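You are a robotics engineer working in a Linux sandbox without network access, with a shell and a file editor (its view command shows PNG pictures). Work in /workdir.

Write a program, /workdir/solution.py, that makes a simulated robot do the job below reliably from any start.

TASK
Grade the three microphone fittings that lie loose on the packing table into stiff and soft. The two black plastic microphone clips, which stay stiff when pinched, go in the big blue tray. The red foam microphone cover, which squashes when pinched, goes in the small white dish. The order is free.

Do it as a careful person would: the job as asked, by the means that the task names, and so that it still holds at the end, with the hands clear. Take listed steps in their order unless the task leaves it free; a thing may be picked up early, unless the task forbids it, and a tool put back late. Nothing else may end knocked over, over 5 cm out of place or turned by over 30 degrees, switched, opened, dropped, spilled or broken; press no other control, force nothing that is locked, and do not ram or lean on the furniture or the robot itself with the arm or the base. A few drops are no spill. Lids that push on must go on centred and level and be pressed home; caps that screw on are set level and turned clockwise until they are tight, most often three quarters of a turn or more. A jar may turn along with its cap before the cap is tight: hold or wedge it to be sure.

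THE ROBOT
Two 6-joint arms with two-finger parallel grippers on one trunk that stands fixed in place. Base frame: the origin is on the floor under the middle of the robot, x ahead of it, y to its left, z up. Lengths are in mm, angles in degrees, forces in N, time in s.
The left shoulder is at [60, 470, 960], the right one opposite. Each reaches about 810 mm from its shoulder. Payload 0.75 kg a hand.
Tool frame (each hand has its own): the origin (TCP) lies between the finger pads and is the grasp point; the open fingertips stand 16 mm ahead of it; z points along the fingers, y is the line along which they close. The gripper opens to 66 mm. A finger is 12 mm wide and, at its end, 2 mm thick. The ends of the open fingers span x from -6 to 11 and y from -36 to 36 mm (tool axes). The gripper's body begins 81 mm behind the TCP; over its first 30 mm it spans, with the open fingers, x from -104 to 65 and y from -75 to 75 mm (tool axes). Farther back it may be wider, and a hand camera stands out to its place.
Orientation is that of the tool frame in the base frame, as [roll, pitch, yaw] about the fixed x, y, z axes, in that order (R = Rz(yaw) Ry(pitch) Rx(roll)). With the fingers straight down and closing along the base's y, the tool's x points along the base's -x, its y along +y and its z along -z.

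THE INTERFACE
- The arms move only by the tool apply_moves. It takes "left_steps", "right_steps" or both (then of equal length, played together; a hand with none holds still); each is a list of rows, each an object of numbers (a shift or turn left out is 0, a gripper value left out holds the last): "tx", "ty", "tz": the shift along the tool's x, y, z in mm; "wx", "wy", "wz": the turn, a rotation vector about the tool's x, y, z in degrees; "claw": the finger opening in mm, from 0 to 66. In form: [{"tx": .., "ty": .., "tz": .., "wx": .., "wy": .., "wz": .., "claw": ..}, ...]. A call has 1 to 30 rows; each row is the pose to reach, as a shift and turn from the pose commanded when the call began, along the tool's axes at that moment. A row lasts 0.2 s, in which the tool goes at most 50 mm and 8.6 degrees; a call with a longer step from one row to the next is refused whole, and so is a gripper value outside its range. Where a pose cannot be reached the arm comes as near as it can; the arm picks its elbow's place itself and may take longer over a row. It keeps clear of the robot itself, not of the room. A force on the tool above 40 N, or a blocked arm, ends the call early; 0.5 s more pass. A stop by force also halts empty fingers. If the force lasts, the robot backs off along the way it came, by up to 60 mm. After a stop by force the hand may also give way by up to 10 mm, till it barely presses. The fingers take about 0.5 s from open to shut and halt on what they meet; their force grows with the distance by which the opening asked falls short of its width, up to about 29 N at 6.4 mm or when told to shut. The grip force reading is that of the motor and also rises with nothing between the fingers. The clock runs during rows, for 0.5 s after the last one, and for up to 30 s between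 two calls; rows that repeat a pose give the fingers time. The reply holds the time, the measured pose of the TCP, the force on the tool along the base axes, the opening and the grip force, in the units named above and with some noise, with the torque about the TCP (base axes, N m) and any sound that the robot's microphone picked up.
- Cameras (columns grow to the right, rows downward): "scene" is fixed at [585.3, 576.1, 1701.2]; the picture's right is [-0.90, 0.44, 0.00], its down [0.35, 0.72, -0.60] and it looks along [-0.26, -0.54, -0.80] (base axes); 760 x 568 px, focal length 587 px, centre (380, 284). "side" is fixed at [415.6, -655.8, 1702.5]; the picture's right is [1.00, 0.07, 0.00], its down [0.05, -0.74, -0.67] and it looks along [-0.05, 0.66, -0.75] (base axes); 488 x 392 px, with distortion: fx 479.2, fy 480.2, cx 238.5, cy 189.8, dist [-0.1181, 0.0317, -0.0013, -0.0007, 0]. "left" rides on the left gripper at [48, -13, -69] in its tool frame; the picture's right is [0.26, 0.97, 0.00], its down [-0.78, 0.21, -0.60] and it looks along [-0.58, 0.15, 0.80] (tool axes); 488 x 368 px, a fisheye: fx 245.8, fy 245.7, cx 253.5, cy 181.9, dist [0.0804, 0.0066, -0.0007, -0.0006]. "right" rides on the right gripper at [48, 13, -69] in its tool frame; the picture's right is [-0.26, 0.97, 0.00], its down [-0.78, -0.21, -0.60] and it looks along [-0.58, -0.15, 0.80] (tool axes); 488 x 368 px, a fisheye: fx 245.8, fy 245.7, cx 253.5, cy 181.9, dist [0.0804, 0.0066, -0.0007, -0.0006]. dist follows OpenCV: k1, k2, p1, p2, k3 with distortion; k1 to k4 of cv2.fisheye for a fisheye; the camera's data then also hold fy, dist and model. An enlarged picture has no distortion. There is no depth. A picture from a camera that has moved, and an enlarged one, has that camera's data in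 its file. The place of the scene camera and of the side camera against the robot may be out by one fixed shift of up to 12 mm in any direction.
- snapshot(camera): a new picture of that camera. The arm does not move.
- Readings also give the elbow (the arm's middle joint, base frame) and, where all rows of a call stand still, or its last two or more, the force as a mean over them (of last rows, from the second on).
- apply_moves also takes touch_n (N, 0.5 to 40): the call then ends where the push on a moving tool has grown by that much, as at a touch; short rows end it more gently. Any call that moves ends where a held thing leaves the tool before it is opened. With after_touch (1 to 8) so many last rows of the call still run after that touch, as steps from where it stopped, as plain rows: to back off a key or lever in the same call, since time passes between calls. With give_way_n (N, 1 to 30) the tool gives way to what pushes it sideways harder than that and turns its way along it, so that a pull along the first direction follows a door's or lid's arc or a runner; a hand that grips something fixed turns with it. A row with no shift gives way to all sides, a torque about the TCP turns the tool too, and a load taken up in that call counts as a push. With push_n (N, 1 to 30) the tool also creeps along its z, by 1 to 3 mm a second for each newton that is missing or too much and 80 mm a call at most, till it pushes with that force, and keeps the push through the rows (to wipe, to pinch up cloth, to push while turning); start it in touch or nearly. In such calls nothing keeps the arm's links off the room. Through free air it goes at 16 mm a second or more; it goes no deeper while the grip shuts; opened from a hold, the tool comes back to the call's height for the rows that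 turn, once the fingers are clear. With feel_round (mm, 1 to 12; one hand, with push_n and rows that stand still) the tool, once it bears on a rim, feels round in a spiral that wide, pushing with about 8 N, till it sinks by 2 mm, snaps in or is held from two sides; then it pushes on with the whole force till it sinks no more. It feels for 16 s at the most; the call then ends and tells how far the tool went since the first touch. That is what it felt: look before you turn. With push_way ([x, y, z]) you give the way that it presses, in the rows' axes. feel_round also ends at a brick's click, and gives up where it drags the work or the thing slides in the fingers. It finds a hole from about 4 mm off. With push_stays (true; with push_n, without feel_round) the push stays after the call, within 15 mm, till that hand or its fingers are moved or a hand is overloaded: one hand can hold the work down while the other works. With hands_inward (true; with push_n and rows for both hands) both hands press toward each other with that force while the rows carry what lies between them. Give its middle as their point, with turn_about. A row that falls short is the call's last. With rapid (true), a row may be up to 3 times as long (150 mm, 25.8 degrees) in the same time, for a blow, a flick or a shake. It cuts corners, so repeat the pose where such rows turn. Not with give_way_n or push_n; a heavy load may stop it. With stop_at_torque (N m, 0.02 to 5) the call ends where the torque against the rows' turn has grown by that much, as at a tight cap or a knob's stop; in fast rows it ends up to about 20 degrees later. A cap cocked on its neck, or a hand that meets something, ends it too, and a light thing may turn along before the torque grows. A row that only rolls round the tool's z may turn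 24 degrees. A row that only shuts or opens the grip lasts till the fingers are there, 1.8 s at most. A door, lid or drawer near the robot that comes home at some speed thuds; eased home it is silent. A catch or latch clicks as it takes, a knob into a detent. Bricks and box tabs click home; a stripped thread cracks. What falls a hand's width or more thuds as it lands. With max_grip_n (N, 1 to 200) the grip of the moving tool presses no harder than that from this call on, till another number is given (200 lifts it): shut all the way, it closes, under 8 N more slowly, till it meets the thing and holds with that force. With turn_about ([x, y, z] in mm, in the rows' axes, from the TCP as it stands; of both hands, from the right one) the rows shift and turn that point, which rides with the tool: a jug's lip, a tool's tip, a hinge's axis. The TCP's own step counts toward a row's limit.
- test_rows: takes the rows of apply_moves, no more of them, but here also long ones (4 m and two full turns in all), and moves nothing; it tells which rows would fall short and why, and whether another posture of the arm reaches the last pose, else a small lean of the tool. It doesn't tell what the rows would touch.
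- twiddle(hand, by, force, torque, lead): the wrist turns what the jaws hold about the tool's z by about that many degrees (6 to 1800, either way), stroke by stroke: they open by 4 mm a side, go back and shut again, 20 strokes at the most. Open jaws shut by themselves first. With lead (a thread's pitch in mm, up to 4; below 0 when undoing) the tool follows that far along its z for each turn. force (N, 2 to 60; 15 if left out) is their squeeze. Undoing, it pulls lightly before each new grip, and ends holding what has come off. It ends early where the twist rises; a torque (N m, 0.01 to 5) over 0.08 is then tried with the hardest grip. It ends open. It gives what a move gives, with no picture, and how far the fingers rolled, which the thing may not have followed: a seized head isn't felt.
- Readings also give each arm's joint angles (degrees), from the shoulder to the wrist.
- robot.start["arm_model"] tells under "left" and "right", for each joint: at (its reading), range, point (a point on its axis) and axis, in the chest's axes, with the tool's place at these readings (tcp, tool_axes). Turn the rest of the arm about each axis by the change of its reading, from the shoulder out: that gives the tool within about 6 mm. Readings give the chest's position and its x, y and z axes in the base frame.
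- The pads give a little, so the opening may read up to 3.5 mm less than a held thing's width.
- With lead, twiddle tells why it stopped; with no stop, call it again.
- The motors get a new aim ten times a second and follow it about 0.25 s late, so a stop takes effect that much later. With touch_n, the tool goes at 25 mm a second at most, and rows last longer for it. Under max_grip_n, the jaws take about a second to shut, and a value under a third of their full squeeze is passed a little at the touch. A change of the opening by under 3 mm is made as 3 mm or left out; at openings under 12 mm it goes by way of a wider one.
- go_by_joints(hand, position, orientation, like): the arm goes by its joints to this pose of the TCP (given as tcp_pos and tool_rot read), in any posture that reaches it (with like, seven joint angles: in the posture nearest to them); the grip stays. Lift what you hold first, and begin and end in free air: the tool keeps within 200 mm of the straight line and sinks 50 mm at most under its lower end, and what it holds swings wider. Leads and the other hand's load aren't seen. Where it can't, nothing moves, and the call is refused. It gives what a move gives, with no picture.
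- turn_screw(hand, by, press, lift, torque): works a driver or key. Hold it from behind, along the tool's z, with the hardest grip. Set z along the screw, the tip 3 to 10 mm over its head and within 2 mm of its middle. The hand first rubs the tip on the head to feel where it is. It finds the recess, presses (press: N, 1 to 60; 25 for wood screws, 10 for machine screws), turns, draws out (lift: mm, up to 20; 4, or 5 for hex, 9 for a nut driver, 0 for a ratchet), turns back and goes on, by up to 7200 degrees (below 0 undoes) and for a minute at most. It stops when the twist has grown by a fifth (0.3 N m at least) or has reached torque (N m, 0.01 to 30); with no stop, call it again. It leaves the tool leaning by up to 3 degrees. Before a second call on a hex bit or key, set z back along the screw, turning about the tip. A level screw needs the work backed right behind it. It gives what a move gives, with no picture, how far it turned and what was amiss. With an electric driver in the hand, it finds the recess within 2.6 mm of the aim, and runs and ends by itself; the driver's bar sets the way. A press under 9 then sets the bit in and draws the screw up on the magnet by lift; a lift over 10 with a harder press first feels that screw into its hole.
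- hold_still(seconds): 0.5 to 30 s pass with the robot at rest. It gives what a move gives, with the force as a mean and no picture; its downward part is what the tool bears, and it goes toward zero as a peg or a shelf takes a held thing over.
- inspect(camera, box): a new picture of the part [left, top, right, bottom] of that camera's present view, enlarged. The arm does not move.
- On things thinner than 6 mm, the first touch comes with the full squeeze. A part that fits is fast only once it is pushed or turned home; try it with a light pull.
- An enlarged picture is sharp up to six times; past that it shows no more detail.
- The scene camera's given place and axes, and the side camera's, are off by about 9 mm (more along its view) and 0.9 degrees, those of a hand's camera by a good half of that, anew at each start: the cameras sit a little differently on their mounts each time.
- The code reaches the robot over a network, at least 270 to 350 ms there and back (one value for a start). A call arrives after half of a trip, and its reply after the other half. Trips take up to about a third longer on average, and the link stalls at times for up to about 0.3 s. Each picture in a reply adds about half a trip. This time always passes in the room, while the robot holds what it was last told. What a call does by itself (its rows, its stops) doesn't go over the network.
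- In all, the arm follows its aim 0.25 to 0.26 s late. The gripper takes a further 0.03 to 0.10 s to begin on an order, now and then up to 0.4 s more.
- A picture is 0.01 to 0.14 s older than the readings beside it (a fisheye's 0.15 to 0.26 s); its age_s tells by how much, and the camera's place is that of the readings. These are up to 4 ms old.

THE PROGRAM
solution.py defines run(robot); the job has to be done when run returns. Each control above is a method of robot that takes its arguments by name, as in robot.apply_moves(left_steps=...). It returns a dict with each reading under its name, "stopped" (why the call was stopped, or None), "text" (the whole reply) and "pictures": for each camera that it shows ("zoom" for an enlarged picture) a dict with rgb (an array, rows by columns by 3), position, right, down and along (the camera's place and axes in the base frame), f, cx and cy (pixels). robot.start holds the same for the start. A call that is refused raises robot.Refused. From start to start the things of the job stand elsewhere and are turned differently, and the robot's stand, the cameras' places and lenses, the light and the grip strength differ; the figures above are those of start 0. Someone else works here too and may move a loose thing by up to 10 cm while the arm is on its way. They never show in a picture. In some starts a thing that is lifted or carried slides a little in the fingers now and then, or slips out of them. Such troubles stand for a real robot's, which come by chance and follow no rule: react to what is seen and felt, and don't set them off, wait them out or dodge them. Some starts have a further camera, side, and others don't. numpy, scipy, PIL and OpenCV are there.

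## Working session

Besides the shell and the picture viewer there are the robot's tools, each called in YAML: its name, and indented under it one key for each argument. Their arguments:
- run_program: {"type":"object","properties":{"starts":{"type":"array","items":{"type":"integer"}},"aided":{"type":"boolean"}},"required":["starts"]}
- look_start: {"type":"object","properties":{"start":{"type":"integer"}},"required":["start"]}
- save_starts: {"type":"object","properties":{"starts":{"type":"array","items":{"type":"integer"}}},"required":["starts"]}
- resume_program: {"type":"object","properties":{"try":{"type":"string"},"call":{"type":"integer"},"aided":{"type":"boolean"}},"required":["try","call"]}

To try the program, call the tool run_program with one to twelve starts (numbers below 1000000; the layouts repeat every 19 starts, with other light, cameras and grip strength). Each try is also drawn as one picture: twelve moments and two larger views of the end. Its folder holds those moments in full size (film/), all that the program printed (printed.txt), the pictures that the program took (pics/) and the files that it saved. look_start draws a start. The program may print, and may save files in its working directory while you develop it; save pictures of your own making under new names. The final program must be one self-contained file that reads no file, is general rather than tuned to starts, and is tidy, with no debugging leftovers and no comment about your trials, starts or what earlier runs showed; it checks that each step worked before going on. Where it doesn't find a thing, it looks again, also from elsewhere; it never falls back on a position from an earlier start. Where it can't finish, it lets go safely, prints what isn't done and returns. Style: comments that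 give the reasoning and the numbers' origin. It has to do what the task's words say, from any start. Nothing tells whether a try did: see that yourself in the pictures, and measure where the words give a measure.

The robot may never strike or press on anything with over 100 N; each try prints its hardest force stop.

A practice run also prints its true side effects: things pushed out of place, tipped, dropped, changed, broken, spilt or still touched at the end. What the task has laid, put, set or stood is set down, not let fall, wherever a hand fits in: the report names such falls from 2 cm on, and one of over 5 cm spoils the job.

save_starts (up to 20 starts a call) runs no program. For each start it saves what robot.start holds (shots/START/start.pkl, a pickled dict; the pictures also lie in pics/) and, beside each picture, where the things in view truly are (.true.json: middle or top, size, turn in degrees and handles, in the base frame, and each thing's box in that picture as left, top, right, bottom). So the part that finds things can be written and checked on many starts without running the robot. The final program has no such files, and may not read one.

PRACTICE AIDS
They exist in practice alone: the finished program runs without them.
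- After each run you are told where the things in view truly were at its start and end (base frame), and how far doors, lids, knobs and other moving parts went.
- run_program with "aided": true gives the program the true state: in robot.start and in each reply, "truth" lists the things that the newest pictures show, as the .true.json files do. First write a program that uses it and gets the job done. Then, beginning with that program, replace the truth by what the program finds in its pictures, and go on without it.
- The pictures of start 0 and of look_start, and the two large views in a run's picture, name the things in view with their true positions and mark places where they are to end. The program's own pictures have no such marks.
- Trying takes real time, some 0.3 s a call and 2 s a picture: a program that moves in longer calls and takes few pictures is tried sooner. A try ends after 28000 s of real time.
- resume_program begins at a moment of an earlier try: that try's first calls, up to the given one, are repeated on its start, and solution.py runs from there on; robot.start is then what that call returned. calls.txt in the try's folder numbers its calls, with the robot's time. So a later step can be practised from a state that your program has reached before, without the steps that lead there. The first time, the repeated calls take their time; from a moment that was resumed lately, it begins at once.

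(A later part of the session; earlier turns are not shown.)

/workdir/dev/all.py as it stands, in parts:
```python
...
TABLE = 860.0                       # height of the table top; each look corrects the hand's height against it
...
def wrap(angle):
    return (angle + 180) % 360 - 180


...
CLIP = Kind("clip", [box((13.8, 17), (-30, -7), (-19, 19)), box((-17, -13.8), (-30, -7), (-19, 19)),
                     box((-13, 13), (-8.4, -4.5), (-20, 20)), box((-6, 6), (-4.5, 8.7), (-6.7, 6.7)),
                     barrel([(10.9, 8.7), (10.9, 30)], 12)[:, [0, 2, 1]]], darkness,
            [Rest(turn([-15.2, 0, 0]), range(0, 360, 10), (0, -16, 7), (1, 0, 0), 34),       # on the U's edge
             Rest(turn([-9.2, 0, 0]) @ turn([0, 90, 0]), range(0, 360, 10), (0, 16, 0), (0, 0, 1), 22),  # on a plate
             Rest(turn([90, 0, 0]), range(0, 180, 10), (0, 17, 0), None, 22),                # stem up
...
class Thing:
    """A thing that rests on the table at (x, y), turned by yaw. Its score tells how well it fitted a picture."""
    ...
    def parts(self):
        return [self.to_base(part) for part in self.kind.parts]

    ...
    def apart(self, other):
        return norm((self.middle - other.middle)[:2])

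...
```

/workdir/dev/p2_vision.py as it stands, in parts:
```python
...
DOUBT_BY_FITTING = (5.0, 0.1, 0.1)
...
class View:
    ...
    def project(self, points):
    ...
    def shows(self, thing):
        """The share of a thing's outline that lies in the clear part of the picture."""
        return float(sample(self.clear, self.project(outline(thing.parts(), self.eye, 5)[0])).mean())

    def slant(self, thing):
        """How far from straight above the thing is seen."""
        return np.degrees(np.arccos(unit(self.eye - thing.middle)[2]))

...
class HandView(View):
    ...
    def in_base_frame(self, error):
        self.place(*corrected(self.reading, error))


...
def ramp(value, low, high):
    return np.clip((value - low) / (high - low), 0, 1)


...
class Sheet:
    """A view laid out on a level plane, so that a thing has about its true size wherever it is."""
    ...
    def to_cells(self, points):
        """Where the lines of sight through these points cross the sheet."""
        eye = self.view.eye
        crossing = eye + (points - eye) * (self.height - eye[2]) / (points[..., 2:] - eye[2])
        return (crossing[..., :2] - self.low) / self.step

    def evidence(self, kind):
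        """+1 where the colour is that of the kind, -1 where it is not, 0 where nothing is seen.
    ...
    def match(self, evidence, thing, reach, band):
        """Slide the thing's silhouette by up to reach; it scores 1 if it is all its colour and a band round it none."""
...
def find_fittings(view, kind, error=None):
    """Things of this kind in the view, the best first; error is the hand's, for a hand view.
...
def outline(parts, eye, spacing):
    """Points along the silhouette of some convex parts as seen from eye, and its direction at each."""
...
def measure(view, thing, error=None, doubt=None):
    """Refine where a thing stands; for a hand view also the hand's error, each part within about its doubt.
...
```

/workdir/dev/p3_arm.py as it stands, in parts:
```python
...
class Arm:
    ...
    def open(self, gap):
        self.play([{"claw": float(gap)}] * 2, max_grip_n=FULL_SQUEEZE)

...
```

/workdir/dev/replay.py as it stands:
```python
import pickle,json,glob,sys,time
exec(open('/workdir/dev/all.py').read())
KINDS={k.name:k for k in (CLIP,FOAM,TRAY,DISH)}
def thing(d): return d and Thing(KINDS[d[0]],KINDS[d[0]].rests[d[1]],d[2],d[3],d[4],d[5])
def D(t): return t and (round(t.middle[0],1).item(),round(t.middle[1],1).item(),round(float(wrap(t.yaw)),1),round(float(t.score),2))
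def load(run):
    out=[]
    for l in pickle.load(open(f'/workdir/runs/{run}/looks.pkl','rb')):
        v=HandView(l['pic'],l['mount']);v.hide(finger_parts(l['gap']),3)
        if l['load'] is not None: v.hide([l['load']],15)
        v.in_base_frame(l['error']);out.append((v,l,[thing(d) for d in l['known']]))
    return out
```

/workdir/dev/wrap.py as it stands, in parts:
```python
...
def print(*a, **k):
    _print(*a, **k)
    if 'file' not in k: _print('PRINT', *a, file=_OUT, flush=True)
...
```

View /tmp/a.png

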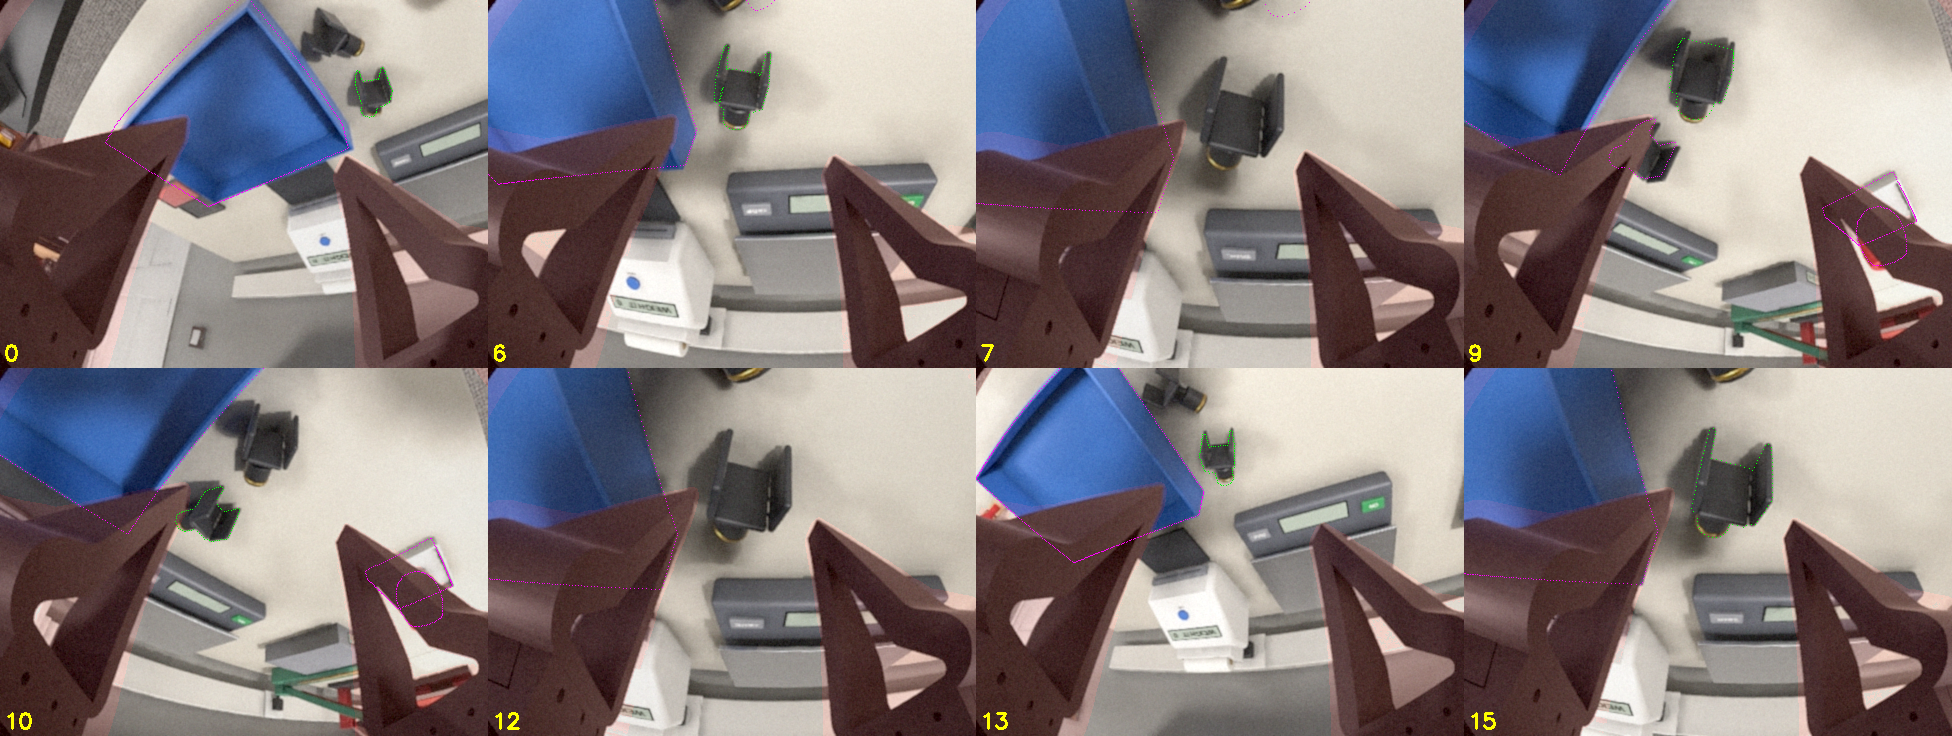

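```bash
cd /workdir/dev; cat > dbg1.py <<'EOF'
exec(open('/workdir/dev/replay.py').read())
run=sys.argv[1]; L=load(run); ims=[]
for k in map(int,sys.argv[2:]):
    v,l,known=L[k]
    sheet=Sheet(v,TABLE+22,1.25); ev=sheet.evidence(CLIP)
    for t in l['truth']:
        if 'clip' in t['name']:
            th=Thing(CLIP,CLIP.rests[0],t['centre'][0],t['centre'][1],t['yaw'])
            if v.shows(th)<.7: continue
            m=sheet.match(ev,th,20,5); f,e=measure(v,m,l['error'],DOUBT_BY_FITTING)
            print(k,D(m),D(f),np.round(e-l['error'],1))
            c=sheet.to_cells(m.middle[None])[0].astype(int)
            def crop(im): return cv2.resize(cv2.getRectSubPix(im.astype(np.float32),(100,100),tuple(map(float,c))),None,fx=2.5,fy=2.5)
            a=crop(sheet.rgb); b=crop(np.dstack([ev*127+128]*3))
            p=v.project(f.middle); z=cv2.getRectSubPix(v.rgb,(125,125),tuple(map(float,p))); z=cv2.resize(255*(z/255)**.6,None,fx=2,fy=2)
            v.in_base_frame(e)
            for q in v.project(outline(f.parts(),v.eye,1.5)[0]): cv2.circle(z,tuple(np.round((q-p+62)*2+.5).astype(int)),0,(0,255,0),-1)
            v.in_base_frame(l['error'])
            ims.append(np.vstack([a,b,z]))
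cv2.imwrite('/tmp/a.png',np.hstack(ims[:8])[:,:,::-1])
EOF
python3 dbg1.py 008_start16 0 6 7 9 10 12
```

```text
0 (451.2, 79.5, -62.0, 0.57) (454.1, 81.6, -61.8, 0.59) [ 3.1 -0.   0. ]
0 (544.8, 84.5, -108.0, 0.64) (544.4, 83.5, -113.7, 0.59) [ 0.2  0.  -0. ]
6 (538.5, 82.0, -108.0, 0.72) (542.4, 81.0, -110.7, 0.46) [ 5.4 -0.   0. ]
7 (541.0, 79.5, -108.0, 0.58) (541.3, 80.2, -107.3, 0.55) [-0.3 -0.   0. ]
9 (450.0, 75.8, -62.0, 0.59) (448.8, 75.2, -62.1, 0.55) [-3.2  0.   0. ]
10 (447.5, 75.8, -62.0, 0.53) (447.9, 76.7, -61.8, 0.56) [-1.1 -0.   0. ]
10 (541.0, 80.8, -108.0, 0.59) (542.5, 82.2, -107.4, 0.74) [ 1.3 -0.  -0. ]
12 (539.8, 78.2, -108.0, 0.56) (538.8, 78.9, -108.2, 0.55) [-2. -0. -0.][ WARN:0@1.442] global loadsave.cpp:1063 imwrite_ Unsupported depth image for selected encoder is fallbacked to CV_8U.
```

View /tmp/a.png

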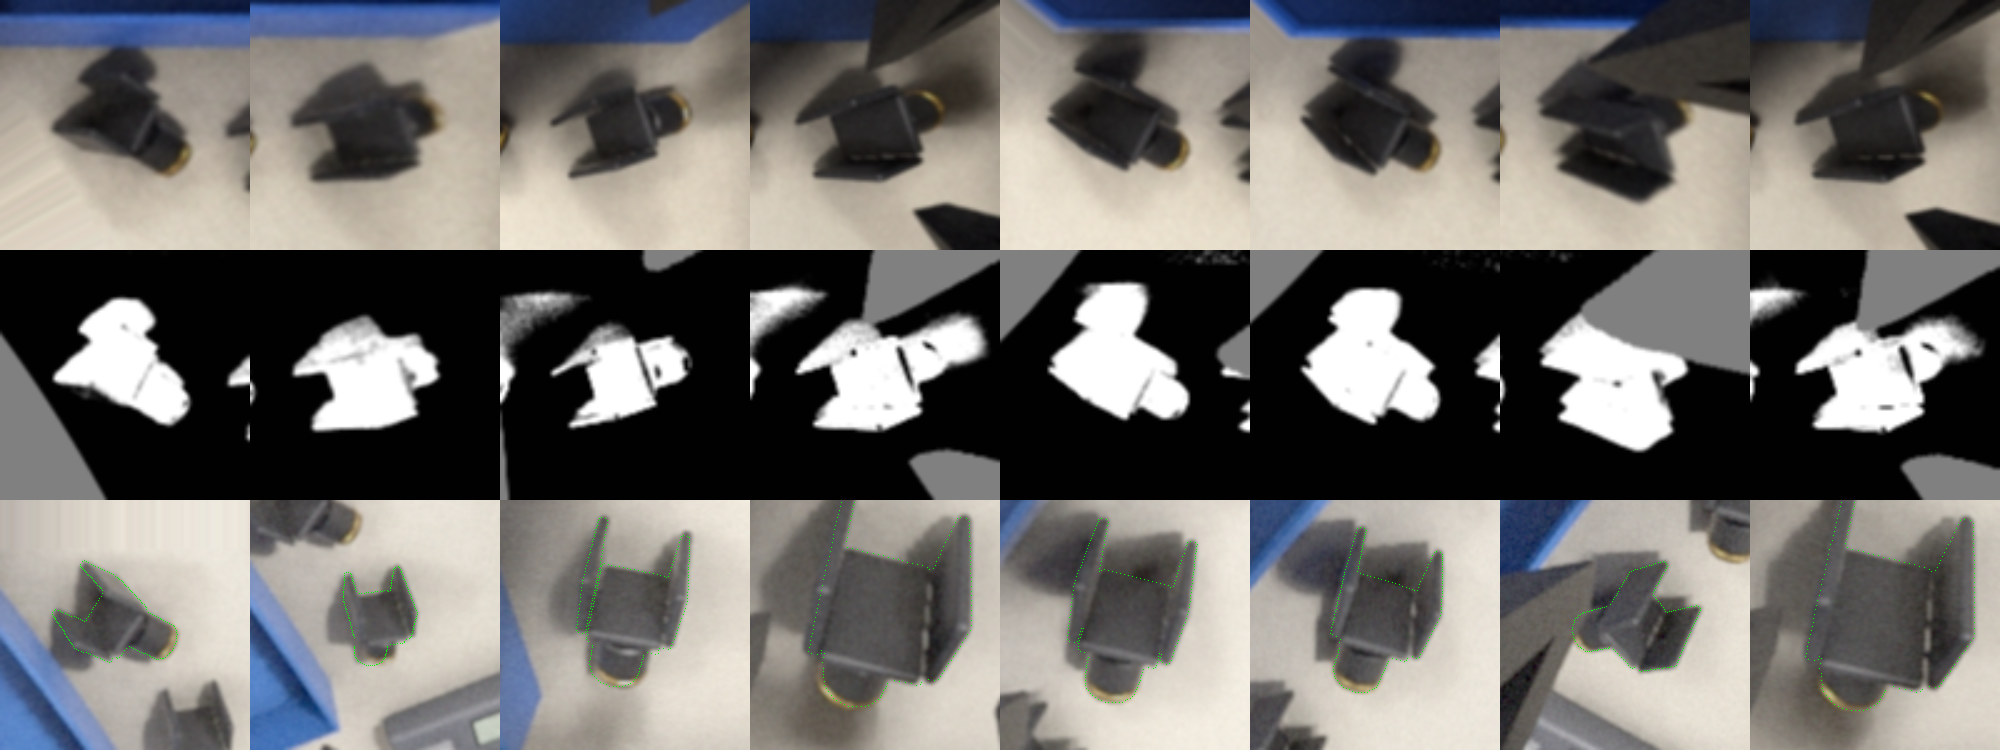

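```bash
cd /workdir/runs; cat > /workdir/dev/brief.py <<'EOF'
import sys,re,ast
for line in open(f'/workdir/runs/{sys.argv[1]}/out.txt'):
    line=line.rstrip()
    if line.strip().startswith('truth'):
        t=ast.literal_eval(line.strip()[6:]); line='     T '+' '.join('%s(%d,%d,%d|%s,%s)'%(n[:2],*c,y if y is None else int(y),ti) for n,c,y,ti in sorted(t))
    elif line.strip().startswith('found'):
        if len(sys.argv)<3: continue
    else:
        line=re.sub(r'\s+',' ',line).replace('foam cover','foam').replace("'",'').replace(', ',',').replace('[ ','[')
        line=re.sub(r' q6.*','',line)
    print(line[:230])
EOF
python3 /workdir/dev/brief.py 008_start11 | sed -n '/== pick call/,$p' | awk 'NR>28'
```

```text
 glide 27 [478 308 959 0 0 -21] D 489 miss [0.1 1.5 4.8] 0.9deg F 5 gap 6.5
 glide 28 [478 308 925 0 0 -21] D 476 miss [0.3 1.1 0.7] 0.2deg F 6 gap 6.5
 call 29 ({claw: 66.0},{max_grip_n: 200}) gap 66.0 F 0.1 {}
 glide 30 [478 309 983 0 0 -21] D 499 miss [-0. 0.3 -22. ] 2.6deg F 10 gap 66.0
 glide 31 [478 309 983 0 0 -21] D 499 miss [-0.5 0.3 1.2] 0.2deg F 9 gap 66.0
 call 32 ({claw: 66.0},{max_grip_n: 200}) gap 66.0 F 0.0 {}
== check_home call 32
 glide 33 [476 323 1120 1 4 -21] D 578 miss [-3.6 4.1 14.7] 2.8deg F 25 gap 66.0
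LOOK 6 call 34 err [1.7 2.6 -0.7] (524.3,-161.4,92,1.0,0.18) (477.5,309.5,90,0.49) [(clip,0,583.7,46.5,5,0.84),(foam,0,483.3,310.5,-3,0.98),(clip,0,457.4,95.2,-72,0.8)]
     T fo(476,312,898|None,None) mi(442,98,878|-73,15) mi(574,46,878|3,15) ou(520,-160,885|90,0) pi(470,310,867|90,0)
== pick call 34
 grasp [584 38 898 -44 -4 -85] roll 0 twist -45 room 12
 glide 35 [579 100 990 -44 -4 -85] D 579 miss [-4.9 1.2 -1.7] 1.1deg F 27 gap 66.0
 glide 36 [579 100 963 -44 -4 -85] D 572 miss [1.6 -3.2 5.5] 0.9deg F 8 gap 66.0
LOOK 7 call 37 err [-2.4 3.5 -2. ] (539.1,-161.9,92,0.91,0.74) (477.5,309.5,90,0.49) [(foam,0,483.3,310.5,-3,0.98),(clip,0,457.4,95.2,-72,0.8),(clip,0,582.5,45.0,6,0.8)]
     T fo(476,312,898|None,None) mi(442,98,878|-73,15) mi(574,46,878|3,15) ou(520,-160,885|90,0) pi(470,310,867|90,0)
 grasp [583 37 898 -44 -5 -84] roll 0 twist -44 room 12
 glide 38 [580 64 927 -44 -5 -84] D 582 miss [0.9 2. -5.5] 0.6deg F 12 gap 66.0
 glide 39 [580 64 927 -44 -5 -84] D 582 miss [0.5 0.2 -3.8] 0.4deg F 11 gap 66.0
 call 40 ({claw: 50.0},{max_grip_n: 200}) gap 49.9 F 0.0 {}
LOOK 8 call 41 err [-4.5 3.7 -2.2] (536.9,-162.5,92,0.91,0.63) (477.5,309.5,90,0.49) [(foam,0,483.3,310.5,-3,0.98),(clip,0,457.4,95.2,-72,0.8),(clip,0,580.2,45.9,5,0.72)]
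     T fo(476,312,898|None,None) mi(442,98,878|-73,15) mi(574,46,878|3,15) ou(520,-160,885|90,0) pi(470,310,867|90,0)
 grasp [581 38 898 -44 -4 -85] roll 0 twist -45 room 12
 glide 42 [581 38 898 -44 -4 -85] D 593 miss [1.9 0.3 6.3] 0.5deg F 31 gap 49.9
 glide 43 [581 38 898 -44 -4 -85] D 593 miss [0.7 -0.7 2.5] 0.4deg F 7 gap 49.9
 glide 44 [581 38 898 -44 -4 -85] D 593 miss [-0.6 -0.3 -2.7] 0.2deg F 9 gap 49.9
 call 45 ({claw: 0.0},{max_grip_n: 200}) gap 33.1 F 24.3 {}
PRINT The clip,34 mm wide,pinches to 33 mm: stiff.
== place call 45
 release [546 -71 903 -44 -19 -68] (clip,0,544.1,-64.2,22,0.0) tilt 4 room 5
 glide 46 [580 37 979 -47 -7 -86] D 595 miss [-0.7 -2. -33. ] 2.8deg F 9 gap 33.1
 glide 47 [580 37 979 -47 -7 -86] D 595 miss [-1.4 -0.9 3.3] 0.2deg F 25 gap 33.1
 glide 48 [546 -71 979 -47 -21 -69] D 595 miss [-1.1 4.3 26. ] 2.1deg F 29 gap 33.1
 glide 49 [546 -71 979 -47 -21 -69] D 595 miss [1.2 -0.9 3. ] 0.8deg F 32 gap 33.1
LOOK 9 call 50 err [-5.5 3.4 -2.3] (528.8,-159.3,93,1.0,0.41) (477.5,309.5,90,0.49) [(foam,0,483.3,310.5,-3,0.98),(clip,0,457.4,95.2,-72,0.8)]
     T fo(476,312,898|None,None) mi(442,98,878|-73,15) mi(542,-67,962|21,29) ou(520,-160,885|90,0)
 release [535 -69 901 -41 -17 -68] (clip,0,531.4,-61.1,22,0.0) tilt 0 room 4
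 glide 51 [535 -69 979 -45 -19 -69] D 595 miss [0.7 -1.4 -9.4] 0.8deg F 21 gap 33.1
 glide 52 [535 -69 979 -45 -19 -69] D 595 miss [-0.2 -1.1 -12.1] 1.2deg F 30 gap 33.1
 call 53 gap 33.1 F 23.5 STOP time_s: 104.6
left_tcp_pos: [534.3,-69.9,972.2]
left_tool_rot: [-176.8,50.2,114.4]
left_wrist_force: [-19.8,18.5,-5.0]
left_moment: [-0.32,-0.15,0.14]
left_finger_gap: 33.1
left_gripper_force: 23.5
left_joint angles: [43.2,54.3,0.0,33.2,27.2,48.8,-33.8]
left_elbow: [263.1,278.9,1087.1]
right_tcp_pos: [280.8,-431.1,1129.0]
right_tool_rot: [179.1,-0.2,179.8]
right_wrist_force: [0 {}
PRINT Trying again,as the left hand was stopped: stopped in row 1 (left hand): the force on the tool passed its limit at 40 N (the readings are from after the stop); the commanded pose is now the measured one.
== recover call 53
== place call 53
 release [535 -69 901 -41 -17 -68] (clip,0,531.4,-61.1,22,0.0) tilt 0 room 4
 glide 54 [534 -70 979 -45 -19 -69] D 595 miss [-0.1 0. -11.5] 1.0deg F 18 gap 33.1
 glide 55 [534 -70 979 -45 -19 -69] D 595 miss [0.5 -0.3 -10.6] 1.0deg F 23 gap 33.1
 glide 56 [534 -70 979 -45 -19 -69] D 595 miss [-1.1 -0.7 -3.3] 0.4deg F 39 gap 33.1
 glide 57 [535 -69 979 -45 -19 -69] D 595 miss [-1.2 -0.3 -1.7] 0.3deg F 21 gap 33.1
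LOOK 10 call 58 err [-5.1 3.2 -2.2] (528.9,-159.3,93,1.0,0.45) (477.5,309.5,90,0.49) [(foam,0,483.3,310.5,-3,0.98),(clip,0,457.4,95.2,-72,0.8)]
     T fo(476,312,898|None,None) mi(442,98,878|-73,15) mi(528,-62,959|20,24) ou(520,-160,885|90,0)
 release [535 -69 901 -41 -17 -68] (clip,0,531.4,-61.1,22,0.0) tilt 0 room 4
== set_down call 58
 glide 59 [535 -69 931 -42 -17 -68] D 595 miss [0.5 -0.8 12.3] 1.1deg F 35 gap 33.1
 glide 60 [535 -69 931 -42 -17 -68] D 595 miss [0.1 0. -0.2] 0.2deg F 34 gap 33.1
 glide 61 [535 -69 897 -41 -17 -68] D 593 miss [0.3 -0.4 5. ] 0.7deg F 8 gap 33.1
 call 62 ({claw: 44.0},{max_grip_n: 200}) gap 43.9 F 0.1 {}
 glide 63 [519 -30 944 -41 -17 -68] D 562 miss [-0.7 -0.6 -31. ] 2.7deg F 31 gap 43.9
 glide 64 [519 -30 944 -41 -17 -68] D 562 miss [-1. 0.8 -0.7] 0.4deg F 31 gap 43.9
 call 65 ({claw: 66.0},{max_grip_n: 200}) gap 66.0 F 0.2 {}
== check_home call 65
 glide 66 [518 -29 990 -41 -17 -68] D 572 miss [-0.3 0.1 -3.4] 0.2deg F 8 gap 66.0
 glide 67 [464 34 1071 -19 -17 -48] D 583 miss [1.7 0.7 1.7] 0.4deg F 8 gap 66.0
LOOK 11 call 68 err [-1.7 2.9 -1.4] (521.7,-139.1,95,1.0,0.73) (477.5,309.5,90,0.49) [(foam,0,483.3,310.5,-3,0.98),(clip,0,457.4,95.2,-72,0.8),(clip,0,523.5,-42.2,24,0.71)]
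     T fo(476,312,898|None,None) mi(442,98,878|-73,15) mi(516,-38,881|22,15) ou(514,-138,885|93,0) pi(470,310,867|90,0)
== pick call 68
 grasp [443 91 899 7 -23 18] roll 0 twist 62 room 12
 glide 69 [408 80 982 7 -23 18] D 533 miss [0.2 -1.7 7.2] 1.0deg F 24 gap 66.0
LOOK 12 call 70 err [5.7 2.9 -1.4] (521.7,-139.1,95,1.0,0.15) (477.5,309.5,90,0.49) [(foam,0,483.3,310.5,-3,0.98),(clip,0,524.3,-36.3,24,0.74),(clip,0,442.0,99.1,-71,0.7)]
     T fo(476,312,898|None,None) mi(442,98,878|-73,15) mi(516,-38,881|22,15) ou(514,-138,885|93,0) pi(470,310,867|90,0)
 grasp [427 94 899 8 -23 19] roll 0 twist 65 room 12
 glide 71 [412 89 936 8 -23 19] D 511 miss [-0.7 -0.5 20.5] 1.5deg F 7 gap 66.0
 glide 72 [412 89 936 8 -23 19] D 511 miss [0.3 -0.5 2.2] 0.6deg F 6 gap 66.0
 call 73 ({claw: 50.0},{max_grip_n: 200}) gap 49.9 F 0.1 {}
LOOK 13 call 74 err [3.8 3. -1.4] (521.7,-139.1,95,1.0,0.12) (477.5,309.5,90,0.49) [(foam,0,483.3,310.5,-3,0.98),(clip,0,524.3,-36.3,24,0.74),(clip,0,441.4,99.3,-70,0.74)]
     T fo(476,312,898|None,None) mi(442,98,878|-73,15) mi(516,-38,881|22,15) ou(514,-138,885|93,0) pi(470,310,867|90,0)
 grasp [427 94 899 8 -23 20] roll 0 twist 65 room 12
 glide 75 [427 94 899 8 -23 20] D 507 miss [-0.9 -0.6 1.6] 0.4deg F 7 gap 49.9
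 call 76 ({claw: 0.0},{max_grip_n: 200}) gap 33.1 F 24.3 {}
PRINT The clip,34 mm wide,pinches to 33 mm: stiff.
== place call 76
 release [466 -61 902 -19 -15 -53] (clip,0,475.2,-73.1,-143,0.0) tilt 0 room 12
 glide 77 [426 94 979 8 -23 20] D 530 miss [-0.9 2.1 -27.2] 2.9deg F 9 gap 33.1
 glide 78 [426 94 979 8 -23 20] D 530 miss [-0.2 -0.5 0.2] 0.5deg F 16 gap 33.1
 glide 79 [466 -61 979 -24 -18 -53] D 594 miss [0.1 2.1 28.5] 2.1deg F 33 gap 33.1
 glide 80 [466 -61 979 -24 -18 -53] D 594 miss [1.4 -0.6 5.3] 0.7deg F 6 gap 33.1
LOOK 14 call 81 err [0.7 2.9 -0.7] (516.6,-138.3,95,1.0,0.47) (477.5,309.5,90,0.49) [(foam,0,483.3,310.5,-3,0.98),(clip,0,524.3,-36.3,24,0.74)]
     T fo(476,312,898|None,None) mi(476,-74,955|-145,13) mi(516,-38,881|22,15) ou(514,-138,885|93,0) pi(470,310,867|90,0)
 release [461 -60 902 -19 -14 -53] (clip,0,469.8,-72.4,-143,0.0) tilt 0 room 12
 glide 82 [461 -60 979 -22 -17 -53] D 596 miss [0.2 -0.5 -6.9] 0.2deg F 11 gap 33.1
== set_down call 82
 glide 83 [461 -60 932 -19 -14 -53] D 597 miss [-0.7 0.7 5.8] 0.3deg F 6 gap 33.1
 glide 84 [461 -60 898 -19 -14 -53] D 589 miss [2. -1.9 8.5] 0.6deg F 21 gap 33.1
 call 85 ({claw: 0.0},{max_grip_n: 3.0}) gap 33.6 F 4.2 {}
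 glide 86 [461 -60 898 -19 -14 -53] D 589 miss [-0.4 0.7 -5.7] 0.7deg F 11 gap 33.8
 call 87 ({claw: 44.0},{max_grip_n: 200}) gap 43.9 F 0.1 {}
 glide 88 [445 -40 945 -18 -14 -53] D 579 miss [0.4 -1.3 -25.7] 1.8deg F 32 gap 43.9
 glide 89 [445 -40 945 -18 -14 -53] D 579 miss [-1.6 1.9 -0.7] 0.1deg F 34 gap 43.9
 call 90 ({claw: 66.0},{max_grip_n: 200}) gap 66.0 F 0.0 {}
== check_home call 90
 glide 91 [444 -38 990 -18 -14 -53] D 591 miss [-0.5 0.7 19.6] 1.7deg F 27 gap 66.0
 glide 92 [444 -38 990 -18 -14 -53] D 591 miss [0. -0.2 9.7] 0.9deg F 7 gap 66.0
 glide 93 [441 32 1079 -17 -14 -50] D 583 miss [3.1 -6.3 -25.5] 2.2deg F 31 gap 66.0
 glide 94 [441 32 1079 -17 -14 -50] D 583 miss [-1. 1.9 1.2] 0.4deg F 33 gap 66.0
LOOK 15 call 95 err [2. 2.8 -0.4] (513.7,-136.0,95,1.0,0.81) (477.5,309.5,90,0.49) [(foam,0,483.3,310.5,-3,0.98),(clip,0,470.2,-78.0,-143,0.89),(clip,0,515.4,-38.2,24,0.7)]
     T fo(476,312,898|None,None) mi(466,-70,881|-146,15) mi(512,-34,881|22,15) ou(509,-134,885|93,0) pi(470,310,867|90,0)
== check_home call 95
 glide 96 [484 324 1120 1 4 -21] D 583 miss [-5. 4.6 15.2] 2.6deg F 27 gap 66.0
LOOK 16 call 97 err [2. 2.8 -0.4] (513.7,-136.0,95,1.0,0.23) (476.3,309.8,90,0.5) [(clip,0,515.4,-38.2,24,0.7),(foam,0,482.6,311.5,0,0.98),(clip,0,489.7,-69.3,-137,0.64)]
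     T fo(476,312,898|None,None) mi(466,-70,881|-146,15) mi(512,-34,881|22,15) pi(470,310,867|90,0)
 glide 98 [300 520 1130 0 0 0] D 444 miss [4.5 0.5 -2.4] 0.9deg F 14 gap 66.0
PRINT Done.
cpu 41
```

```bash
cd /workdir/runs; python3 /workdir/dev/brief.py 008_start1 v | grep -B14 -A3 "Trying"; echo ======; python3 /workdir/dev/brief.py 008_start9 v | grep -B14 -A3 "Trying"
```

```text
     found [(0, 421.7, 269.2, 0, 0.97, 1.0, 11)] foam cover
     found [(0, 576.6, 243.5, -105, 0.84, 1.0, 45), (0, 441.4, 177.4, -118, 0.81, 0.78, 29)] clip
LOOK 2 call 11 err [-0.8 -1.1 1.6] (479.1,-69.8,93,0.96,0.1) (418.8,415.8,90,0.64) [(foam,0,421.7,269.2,0,0.97),(clip,0,576.6,243.5,-105,0.84),(clip,0,441.4,177.4,-118,0.81)]
     T fo(420,270,895|None,None) mi(435,179,878|-120,15) mi(568,240,878|-107,15) ou(470,-60,885|90,0) pi(420,410,867|90,0)
 grasp [424 269 926 0 0 -14] roll 0 twist 15 room 12
 glide 12 [424 269 966 0 0 -14] D 462 miss [0.2 -2. 0.6] 0.2deg F 6 gap 66.0
     found [(0, 421.1, 268.6, -5, 0.95, 1.0, 17)] foam cover
     found [(0, 576.7, 242.8, -105, 0.83, 1.0, 53)] clip
LOOK 3 call 13 err [-1. -1.1 1.6] (479.1,-69.8,93,0.96,0.06) (418.8,415.8,90,0.64) [(clip,0,441.4,177.4,-118,0.81),(foam,0,421.1,268.6,-5,0.95),(clip,0,576.7,242.8,-105,0.83)]
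     T fo(420,270,895|None,None) mi(435,179,878|-120,15) mi(568,240,878|-107,15) ou(470,-60,885|90,0) pi(420,410,867|90,0)
 grasp [424 268 926 0 0 -14] roll 0 twist 15 room 12
 glide 14 [424 268 926 0 0 -14] D 445 miss [0.6 -2.5 -2. ] 0.1deg F 7 gap 66.0
 glide 15 [424 268 926 0 0 -14] D 445 miss [-1.5 0.1 -5.8] 0.5deg F 9 gap 66.0
 glide 16 [424 268 926 0 0 -14] D 445 miss [-2.4 1.7 -5.8] 1.0deg F 9 gap 66.0
PRINT Trying again,as the fingers did not get round the foam.
== recover call 16
 glide 17 [422 269 980 0 1 -14] D 470 miss [0.5 0.3 -7.7] 0.8deg F 8 gap 66.0
 call 18 ({claw: 66.0},{max_grip_n: 200}) gap 66.0 F 0.1 {}
======
     found [(0, 337.9, -3.3, -33, 0.83, 1.0, 45)] clip
LOOK 6 call 30 err [-2. 2.7 -3.2] (487.0,-152.5,91,0.93,0.12) (431.3,317.2,90,0.57) [(clip,0,574.4,103.8,-44,0.82),(foam,0,437.6,317.0,3,0.98),(clip,0,337.9,-3.3,-33,0.83)]
     T fo(427,311,898|None,None) mi(315,-12,878|-34,15) mi(567,96,878|-44,15) ou(470,-160,885|90,0) pi(420,310,867|90,0)
== pick call 30
 grasp [562 94 899 8 -25 44] roll 12 twist 80 room 12
 glide 31 [524 81 980 7 -27 44] D 594 miss [2.5 1.9 -1. ] 0.6deg F 26 gap 66.0
     found [(0, 571.5, 103.8, -42, 0.59, 1.0, 40)] clip
LOOK 7 call 32 err [3.9 2.7 -3.2] (487.0,-152.5,91,0.93,0.0) (431.3,317.2,90,0.57) [(foam,0,437.6,317.0,3,0.98),(clip,0,337.9,-3.3,-33,0.83),(clip,0,571.5,103.8,-42,0.59)]
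     T fo(427,311,898|None,None) mi(315,-12,878|-34,15) mi(567,96,878|-44,15) ou(470,-160,885|90,0) pi(420,310,867|90,0)
 grasp [560 94 899 9 -25 46] roll 12 twist 83 room 12
 glide 33 [543 87 935 9 -25 46] D 597 miss [-0.9 -1.6 2.2] 0.3deg F 6 gap 66.0
 call 34 ({claw: 50.0},{max_grip_n: 200}) gap 50.0 F 0.0 {}
LOOK 8 call 35 err [3.9 2.7 -3.2] (487.0,-152.5,91,0.93,0.0) (431.3,317.2,90,0.57) [(foam,0,437.6,317.0,3,0.98),(clip,0,337.9,-3.3,-33,0.83)]
     T fo(427,311,898|None,None) mi(315,-12,878|-34,15) mi(567,96,878|-44,15) ou(470,-160,885|90,0) pi(420,310,867|90,0)
PRINT Trying again,as the clip is no longer where it was.
== recover call 35
 glide 36 [517 76 989 8 -27 46] D 596 miss [2.4 1.4 -25.9] 2.7deg F 22 gap 50.0
 glide 37 [517 76 989 8 -27 46] D 596 miss [0.2 0.1 2.4] 0.5deg F 35 gap 50.0
--
     found [(0, 312.8, -5.7, -32, 0.75, 1.0, 33)] clip
LOOK 11 call 45 err [1.4 1.5 -1.6] (473.2,-149.5,92,1.0,0.21) (431.3,317.2,90,0.57) [(foam,0,437.6,317.0,3,0.98),(clip,0,575.8,102.0,-43,0.89),(clip,0,312.8,-5.7,-32,0.75)]
     T fo(427,311,898|None,None) mi(315,-12,878|-34,15) mi(567,96,878|-44,15) ou(470,-160,885|90,0) pi(420,310,867|90,0)
 grasp [305 -18 900 17 -10 58] roll 0 twist 122 room 12
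 glide 46 [298 -30 937 12 -13 59] D 595 miss [-3. -0.4 2.5] 0.4deg F 28 gap 66.0
 call 47 ({claw: 50.0},{max_grip_n: 200}) gap 50.0 F 0.0 {}
     found [(0, 413.5, 322.3, 5, 0.83, 1.0, 76)] foam cover
     found [(0, 314.0, -6.3, -32, 0.76, 1.0, 39)] clip
LOOK 12 call 48 err [1.2 1.5 -1.6] (473.2,-149.5,92,1.0,0.08) (431.3,317.2,90,0.57) [(foam,0,437.6,317.0,3,0.98),(clip,0,575.8,102.0,-43,0.89),(clip,0,314.0,-6.3,-32,0.76)]
     T fo(427,311,898|None,None) mi(315,-12,878|-34,15) mi(567,96,878|-44,15) ou(470,-160,885|90,0) pi(420,310,867|90,0)
 grasp [307 -18 900 14 -8 58] roll 0 twist 121 room 12
 glide 49 [307 -18 900 14 -8 58] D 590 miss [-0. -2.2 4. ] 0.6deg F 12 gap 50.0
 glide 50 [307 -18 900 14 -8 58] D 590 miss [0.1 1.8 -6.5] 0.8deg F 18 gap 50.0
 glide 51 [307 -18 900 14 -8 58] D 590 miss [0.4 2.1 -5.8] 0.8deg F 3 gap 50.0
PRINT Trying again,as the fingers did not get round the clip.
== recover call 51
 glide 52 [299 -31 951 9 -11 59] D 596 miss [-0.2 0.5 -15.3] 1.4deg F 8 gap 50.0
 glide 53 [299 -31 951 9 -11 59] D 596 miss [-0.1 0.1 0.3] 0.2deg F 7 gap 50.0
```

```bash
cd /workdir/dev; cat > dbg2.py <<'EOF'
exec(open('/workdir/dev/replay.py').read())
ims=[]
def brass(rgb): return (np.minimum(rgb[...,0],1.3*rgb[...,1])-rgb[...,2])/(rgb[...,0]+rgb[...,2]+20)
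for run in ['007_start0','007_start7','008_start1','008_start4','008_start9','008_start11','008_start16','008_start0']:
    L=load(run); n=0; col=[]
    for k,(v,l,known) in enumerate(L):
        for t in l['truth']:
            if 'clip' in t['name'] and t['centre'][2]<884 and t['tilt']==15:
                th=Thing(CLIP,CLIP.rests[0],t['centre'][0],t['centre'][1],t['yaw'])
                if v.shows(th)<.7 or v.slant(th)>55: continue
                n+=1
                if n%2 or len(col)>=7: continue
                sheet=Sheet(v,TABLE+22,1.25,th)
                c=sheet.to_cells(th.middle[None])[0].astype(int)
                def crop(im): return cv2.resize(cv2.getRectSubPix(im.astype(np.float32),(80,80),tuple(map(float,c))),None,fx=1.5,fy=1.5)
                b=brass(sheet.rgb)
                col.append(np.hstack([crop(sheet.rgb),crop(np.dstack([ramp(b,0,.5)*255,ramp(b,.22,.34)*255,ramp(b,0,.5)*255]))]))
    col+=[col[0]*0]*(7-len(col)); ims.append(np.vstack(col))
cv2.imwrite('/tmp/a.png',np.hstack(ims)[:,:,::-1].astype(np.uint8))
EOF
python3 dbg2.py
```

```text
(no output)
```

View /tmp/a.png

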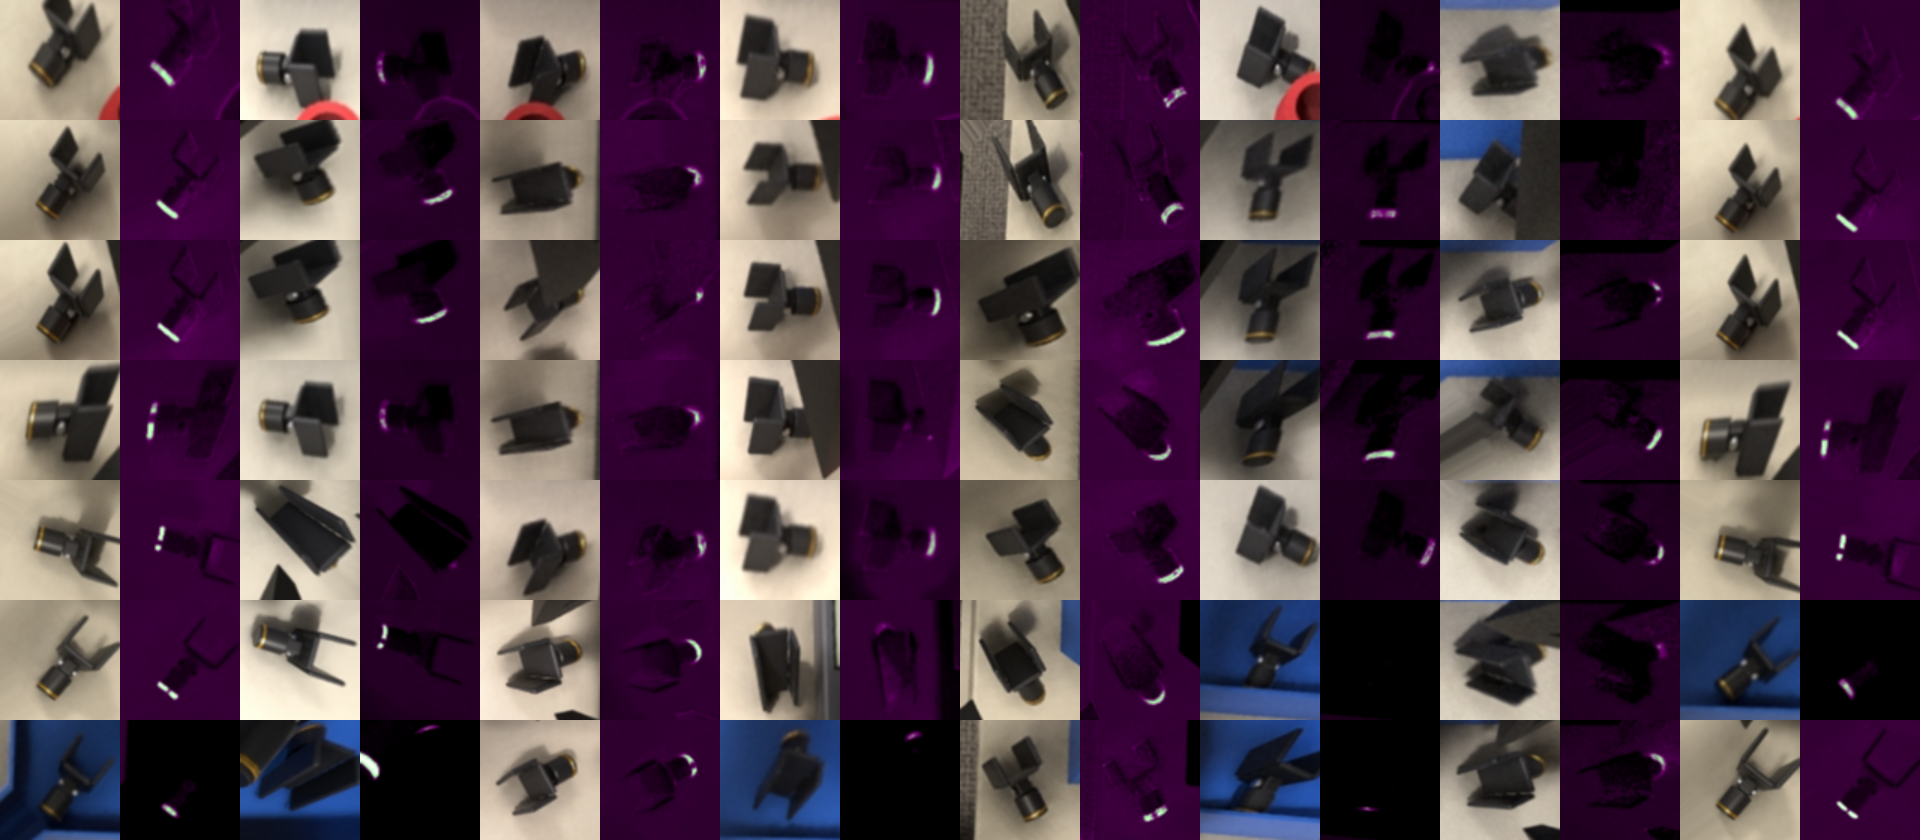

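```bash
cd /workdir/dev; nproc; cat > evalclip.py <<'EOF'
exec(open('/workdir/dev/replay.py').read())
import os,multiprocessing as mp,inspect
cv2.setNumThreads(1)
track='track' in sys.argv
pats=[a for a in sys.argv[1:] if a[0]=='0'] or ['00[78]','0[1-9]','009']
runs=sorted({os.path.basename(os.path.dirname(f)) for p in pats for f in glob.glob(f'/workdir/runs/{p}*/looks.pkl')})
def one(run):
    out=[]
    for k,(v,l,known) in enumerate(load(run)):
        if not l['truth']: continue
        kw=dict(expected=[t for t in known if t and t.kind is CLIP]) if track else {}
        f=[t for t in find_fittings(v,CLIP,l['error'],**kw) if v.shows(t)>.7 and v.slant(t)<55]
        tr=[t for t in l['truth'] if 'clip' in t['name'] and t['centre'][2]<900]
        for t in tr:
            th=Thing(CLIP,CLIP.rests[0],t['centre'][0],t['centre'][1],t['yaw'])
            m=[x for x in f if x.apart(th)<32]; m=m[:1]
            f=[x for x in f if x not in m]
            if v.shows(th)<.85 or v.slant(th)>50 or t['tilt']!=15: continue
            if not m: out.append(('miss',run,k,0,D(th)))
            elif m[0].rest is not CLIP.rests[0] or abs(wrap(m[0].yaw-th.yaw))>12: out.append(('wrong',run,k,round(m[0].score,2),D(th),D(m[0])))
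            else: out.append(('ok',run,k,round(m[0].score,2),D(th),D(m[0])))
        out+=[('false',run,k,round(x.score,2),D(x)) for x in f]
    return out
t0=time.time()
R=sum(mp.Pool(os.cpu_count()).map(one,runs,1),[])
ok=sorted([r for r in R if r[0]=='ok'],key=lambda r:r[3])
print(len(ok),'ok, scores',np.percentile([r[3] for r in ok],[0,2,5,10,25,50,90]).round(2),'time',round(time.time()-t0))
for r in ok[:6]+[r for r in R if r[0]!='ok']: print(*r)
EOF
python3 evalclip.py
```

```text
2
109 ok, scores [0.58 0.59 0.6  0.66 0.73 0.77 0.88] time 86
ok 008_start16 0 0.58 (445.0, 77.0, -62.0, 0.0) (454.1, 81.6, -61.8, 0.58)
ok 008_start16 6 0.58 (536.0, 82.0, -108.0, 0.0) (542.1, 80.6, -111.7, 0.58)
ok 008_start16 15 0.59 (536.0, 82.0, -108.0, 0.0) (538.9, 78.9, -108.0, 0.59)
ok 008_start9 7 0.59 (567.0, 96.0, -44.0, 0.0) (571.5, 103.8, -41.8, 0.59)
ok 008_start9 18 0.59 (567.0, 96.0, -44.0, 0.0) (569.7, 102.2, -41.3, 0.59)
ok 008_start16 11 0.6 (536.0, 82.0, -108.0, 0.0) (538.7, 79.7, -107.8, 0.6)
wrong 007_start0 2 0.66 (468.0, 144.0, 103.0, 0.0) (473.2, 142.7, 105.9, 0.66)
wrong 007_start7 14 0.51 (464.0, -61.0, 38.0, 0.0) (461.1, -73.1, 173.6, 0.51)
wrong 008_start0 2 0.71 (468.0, 144.0, 103.0, 0.0) (471.9, 160.3, 104.5, 0.71)
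wrong 008_start1 4 0.71 (568.0, 240.0, -107.0, 0.0) (558.2, 250.2, 76.9, 0.71)
miss 008_start16 7 0 (536.0, 82.0, -108.0, 0.0)
miss 008_start16 9 0 (445.0, 77.0, -62.0, 0.0)
miss 008_start16 10 0 (445.0, 77.0, -62.0, 0.0)
miss 008_start16 12 0 (536.0, 82.0, -108.0, 0.0)
miss 008_start4 0 0 (590.0, 138.0, 169.0, 0.0)
miss 008_start9 8 0 (567.0, 96.0, -44.0, 0.0)
```

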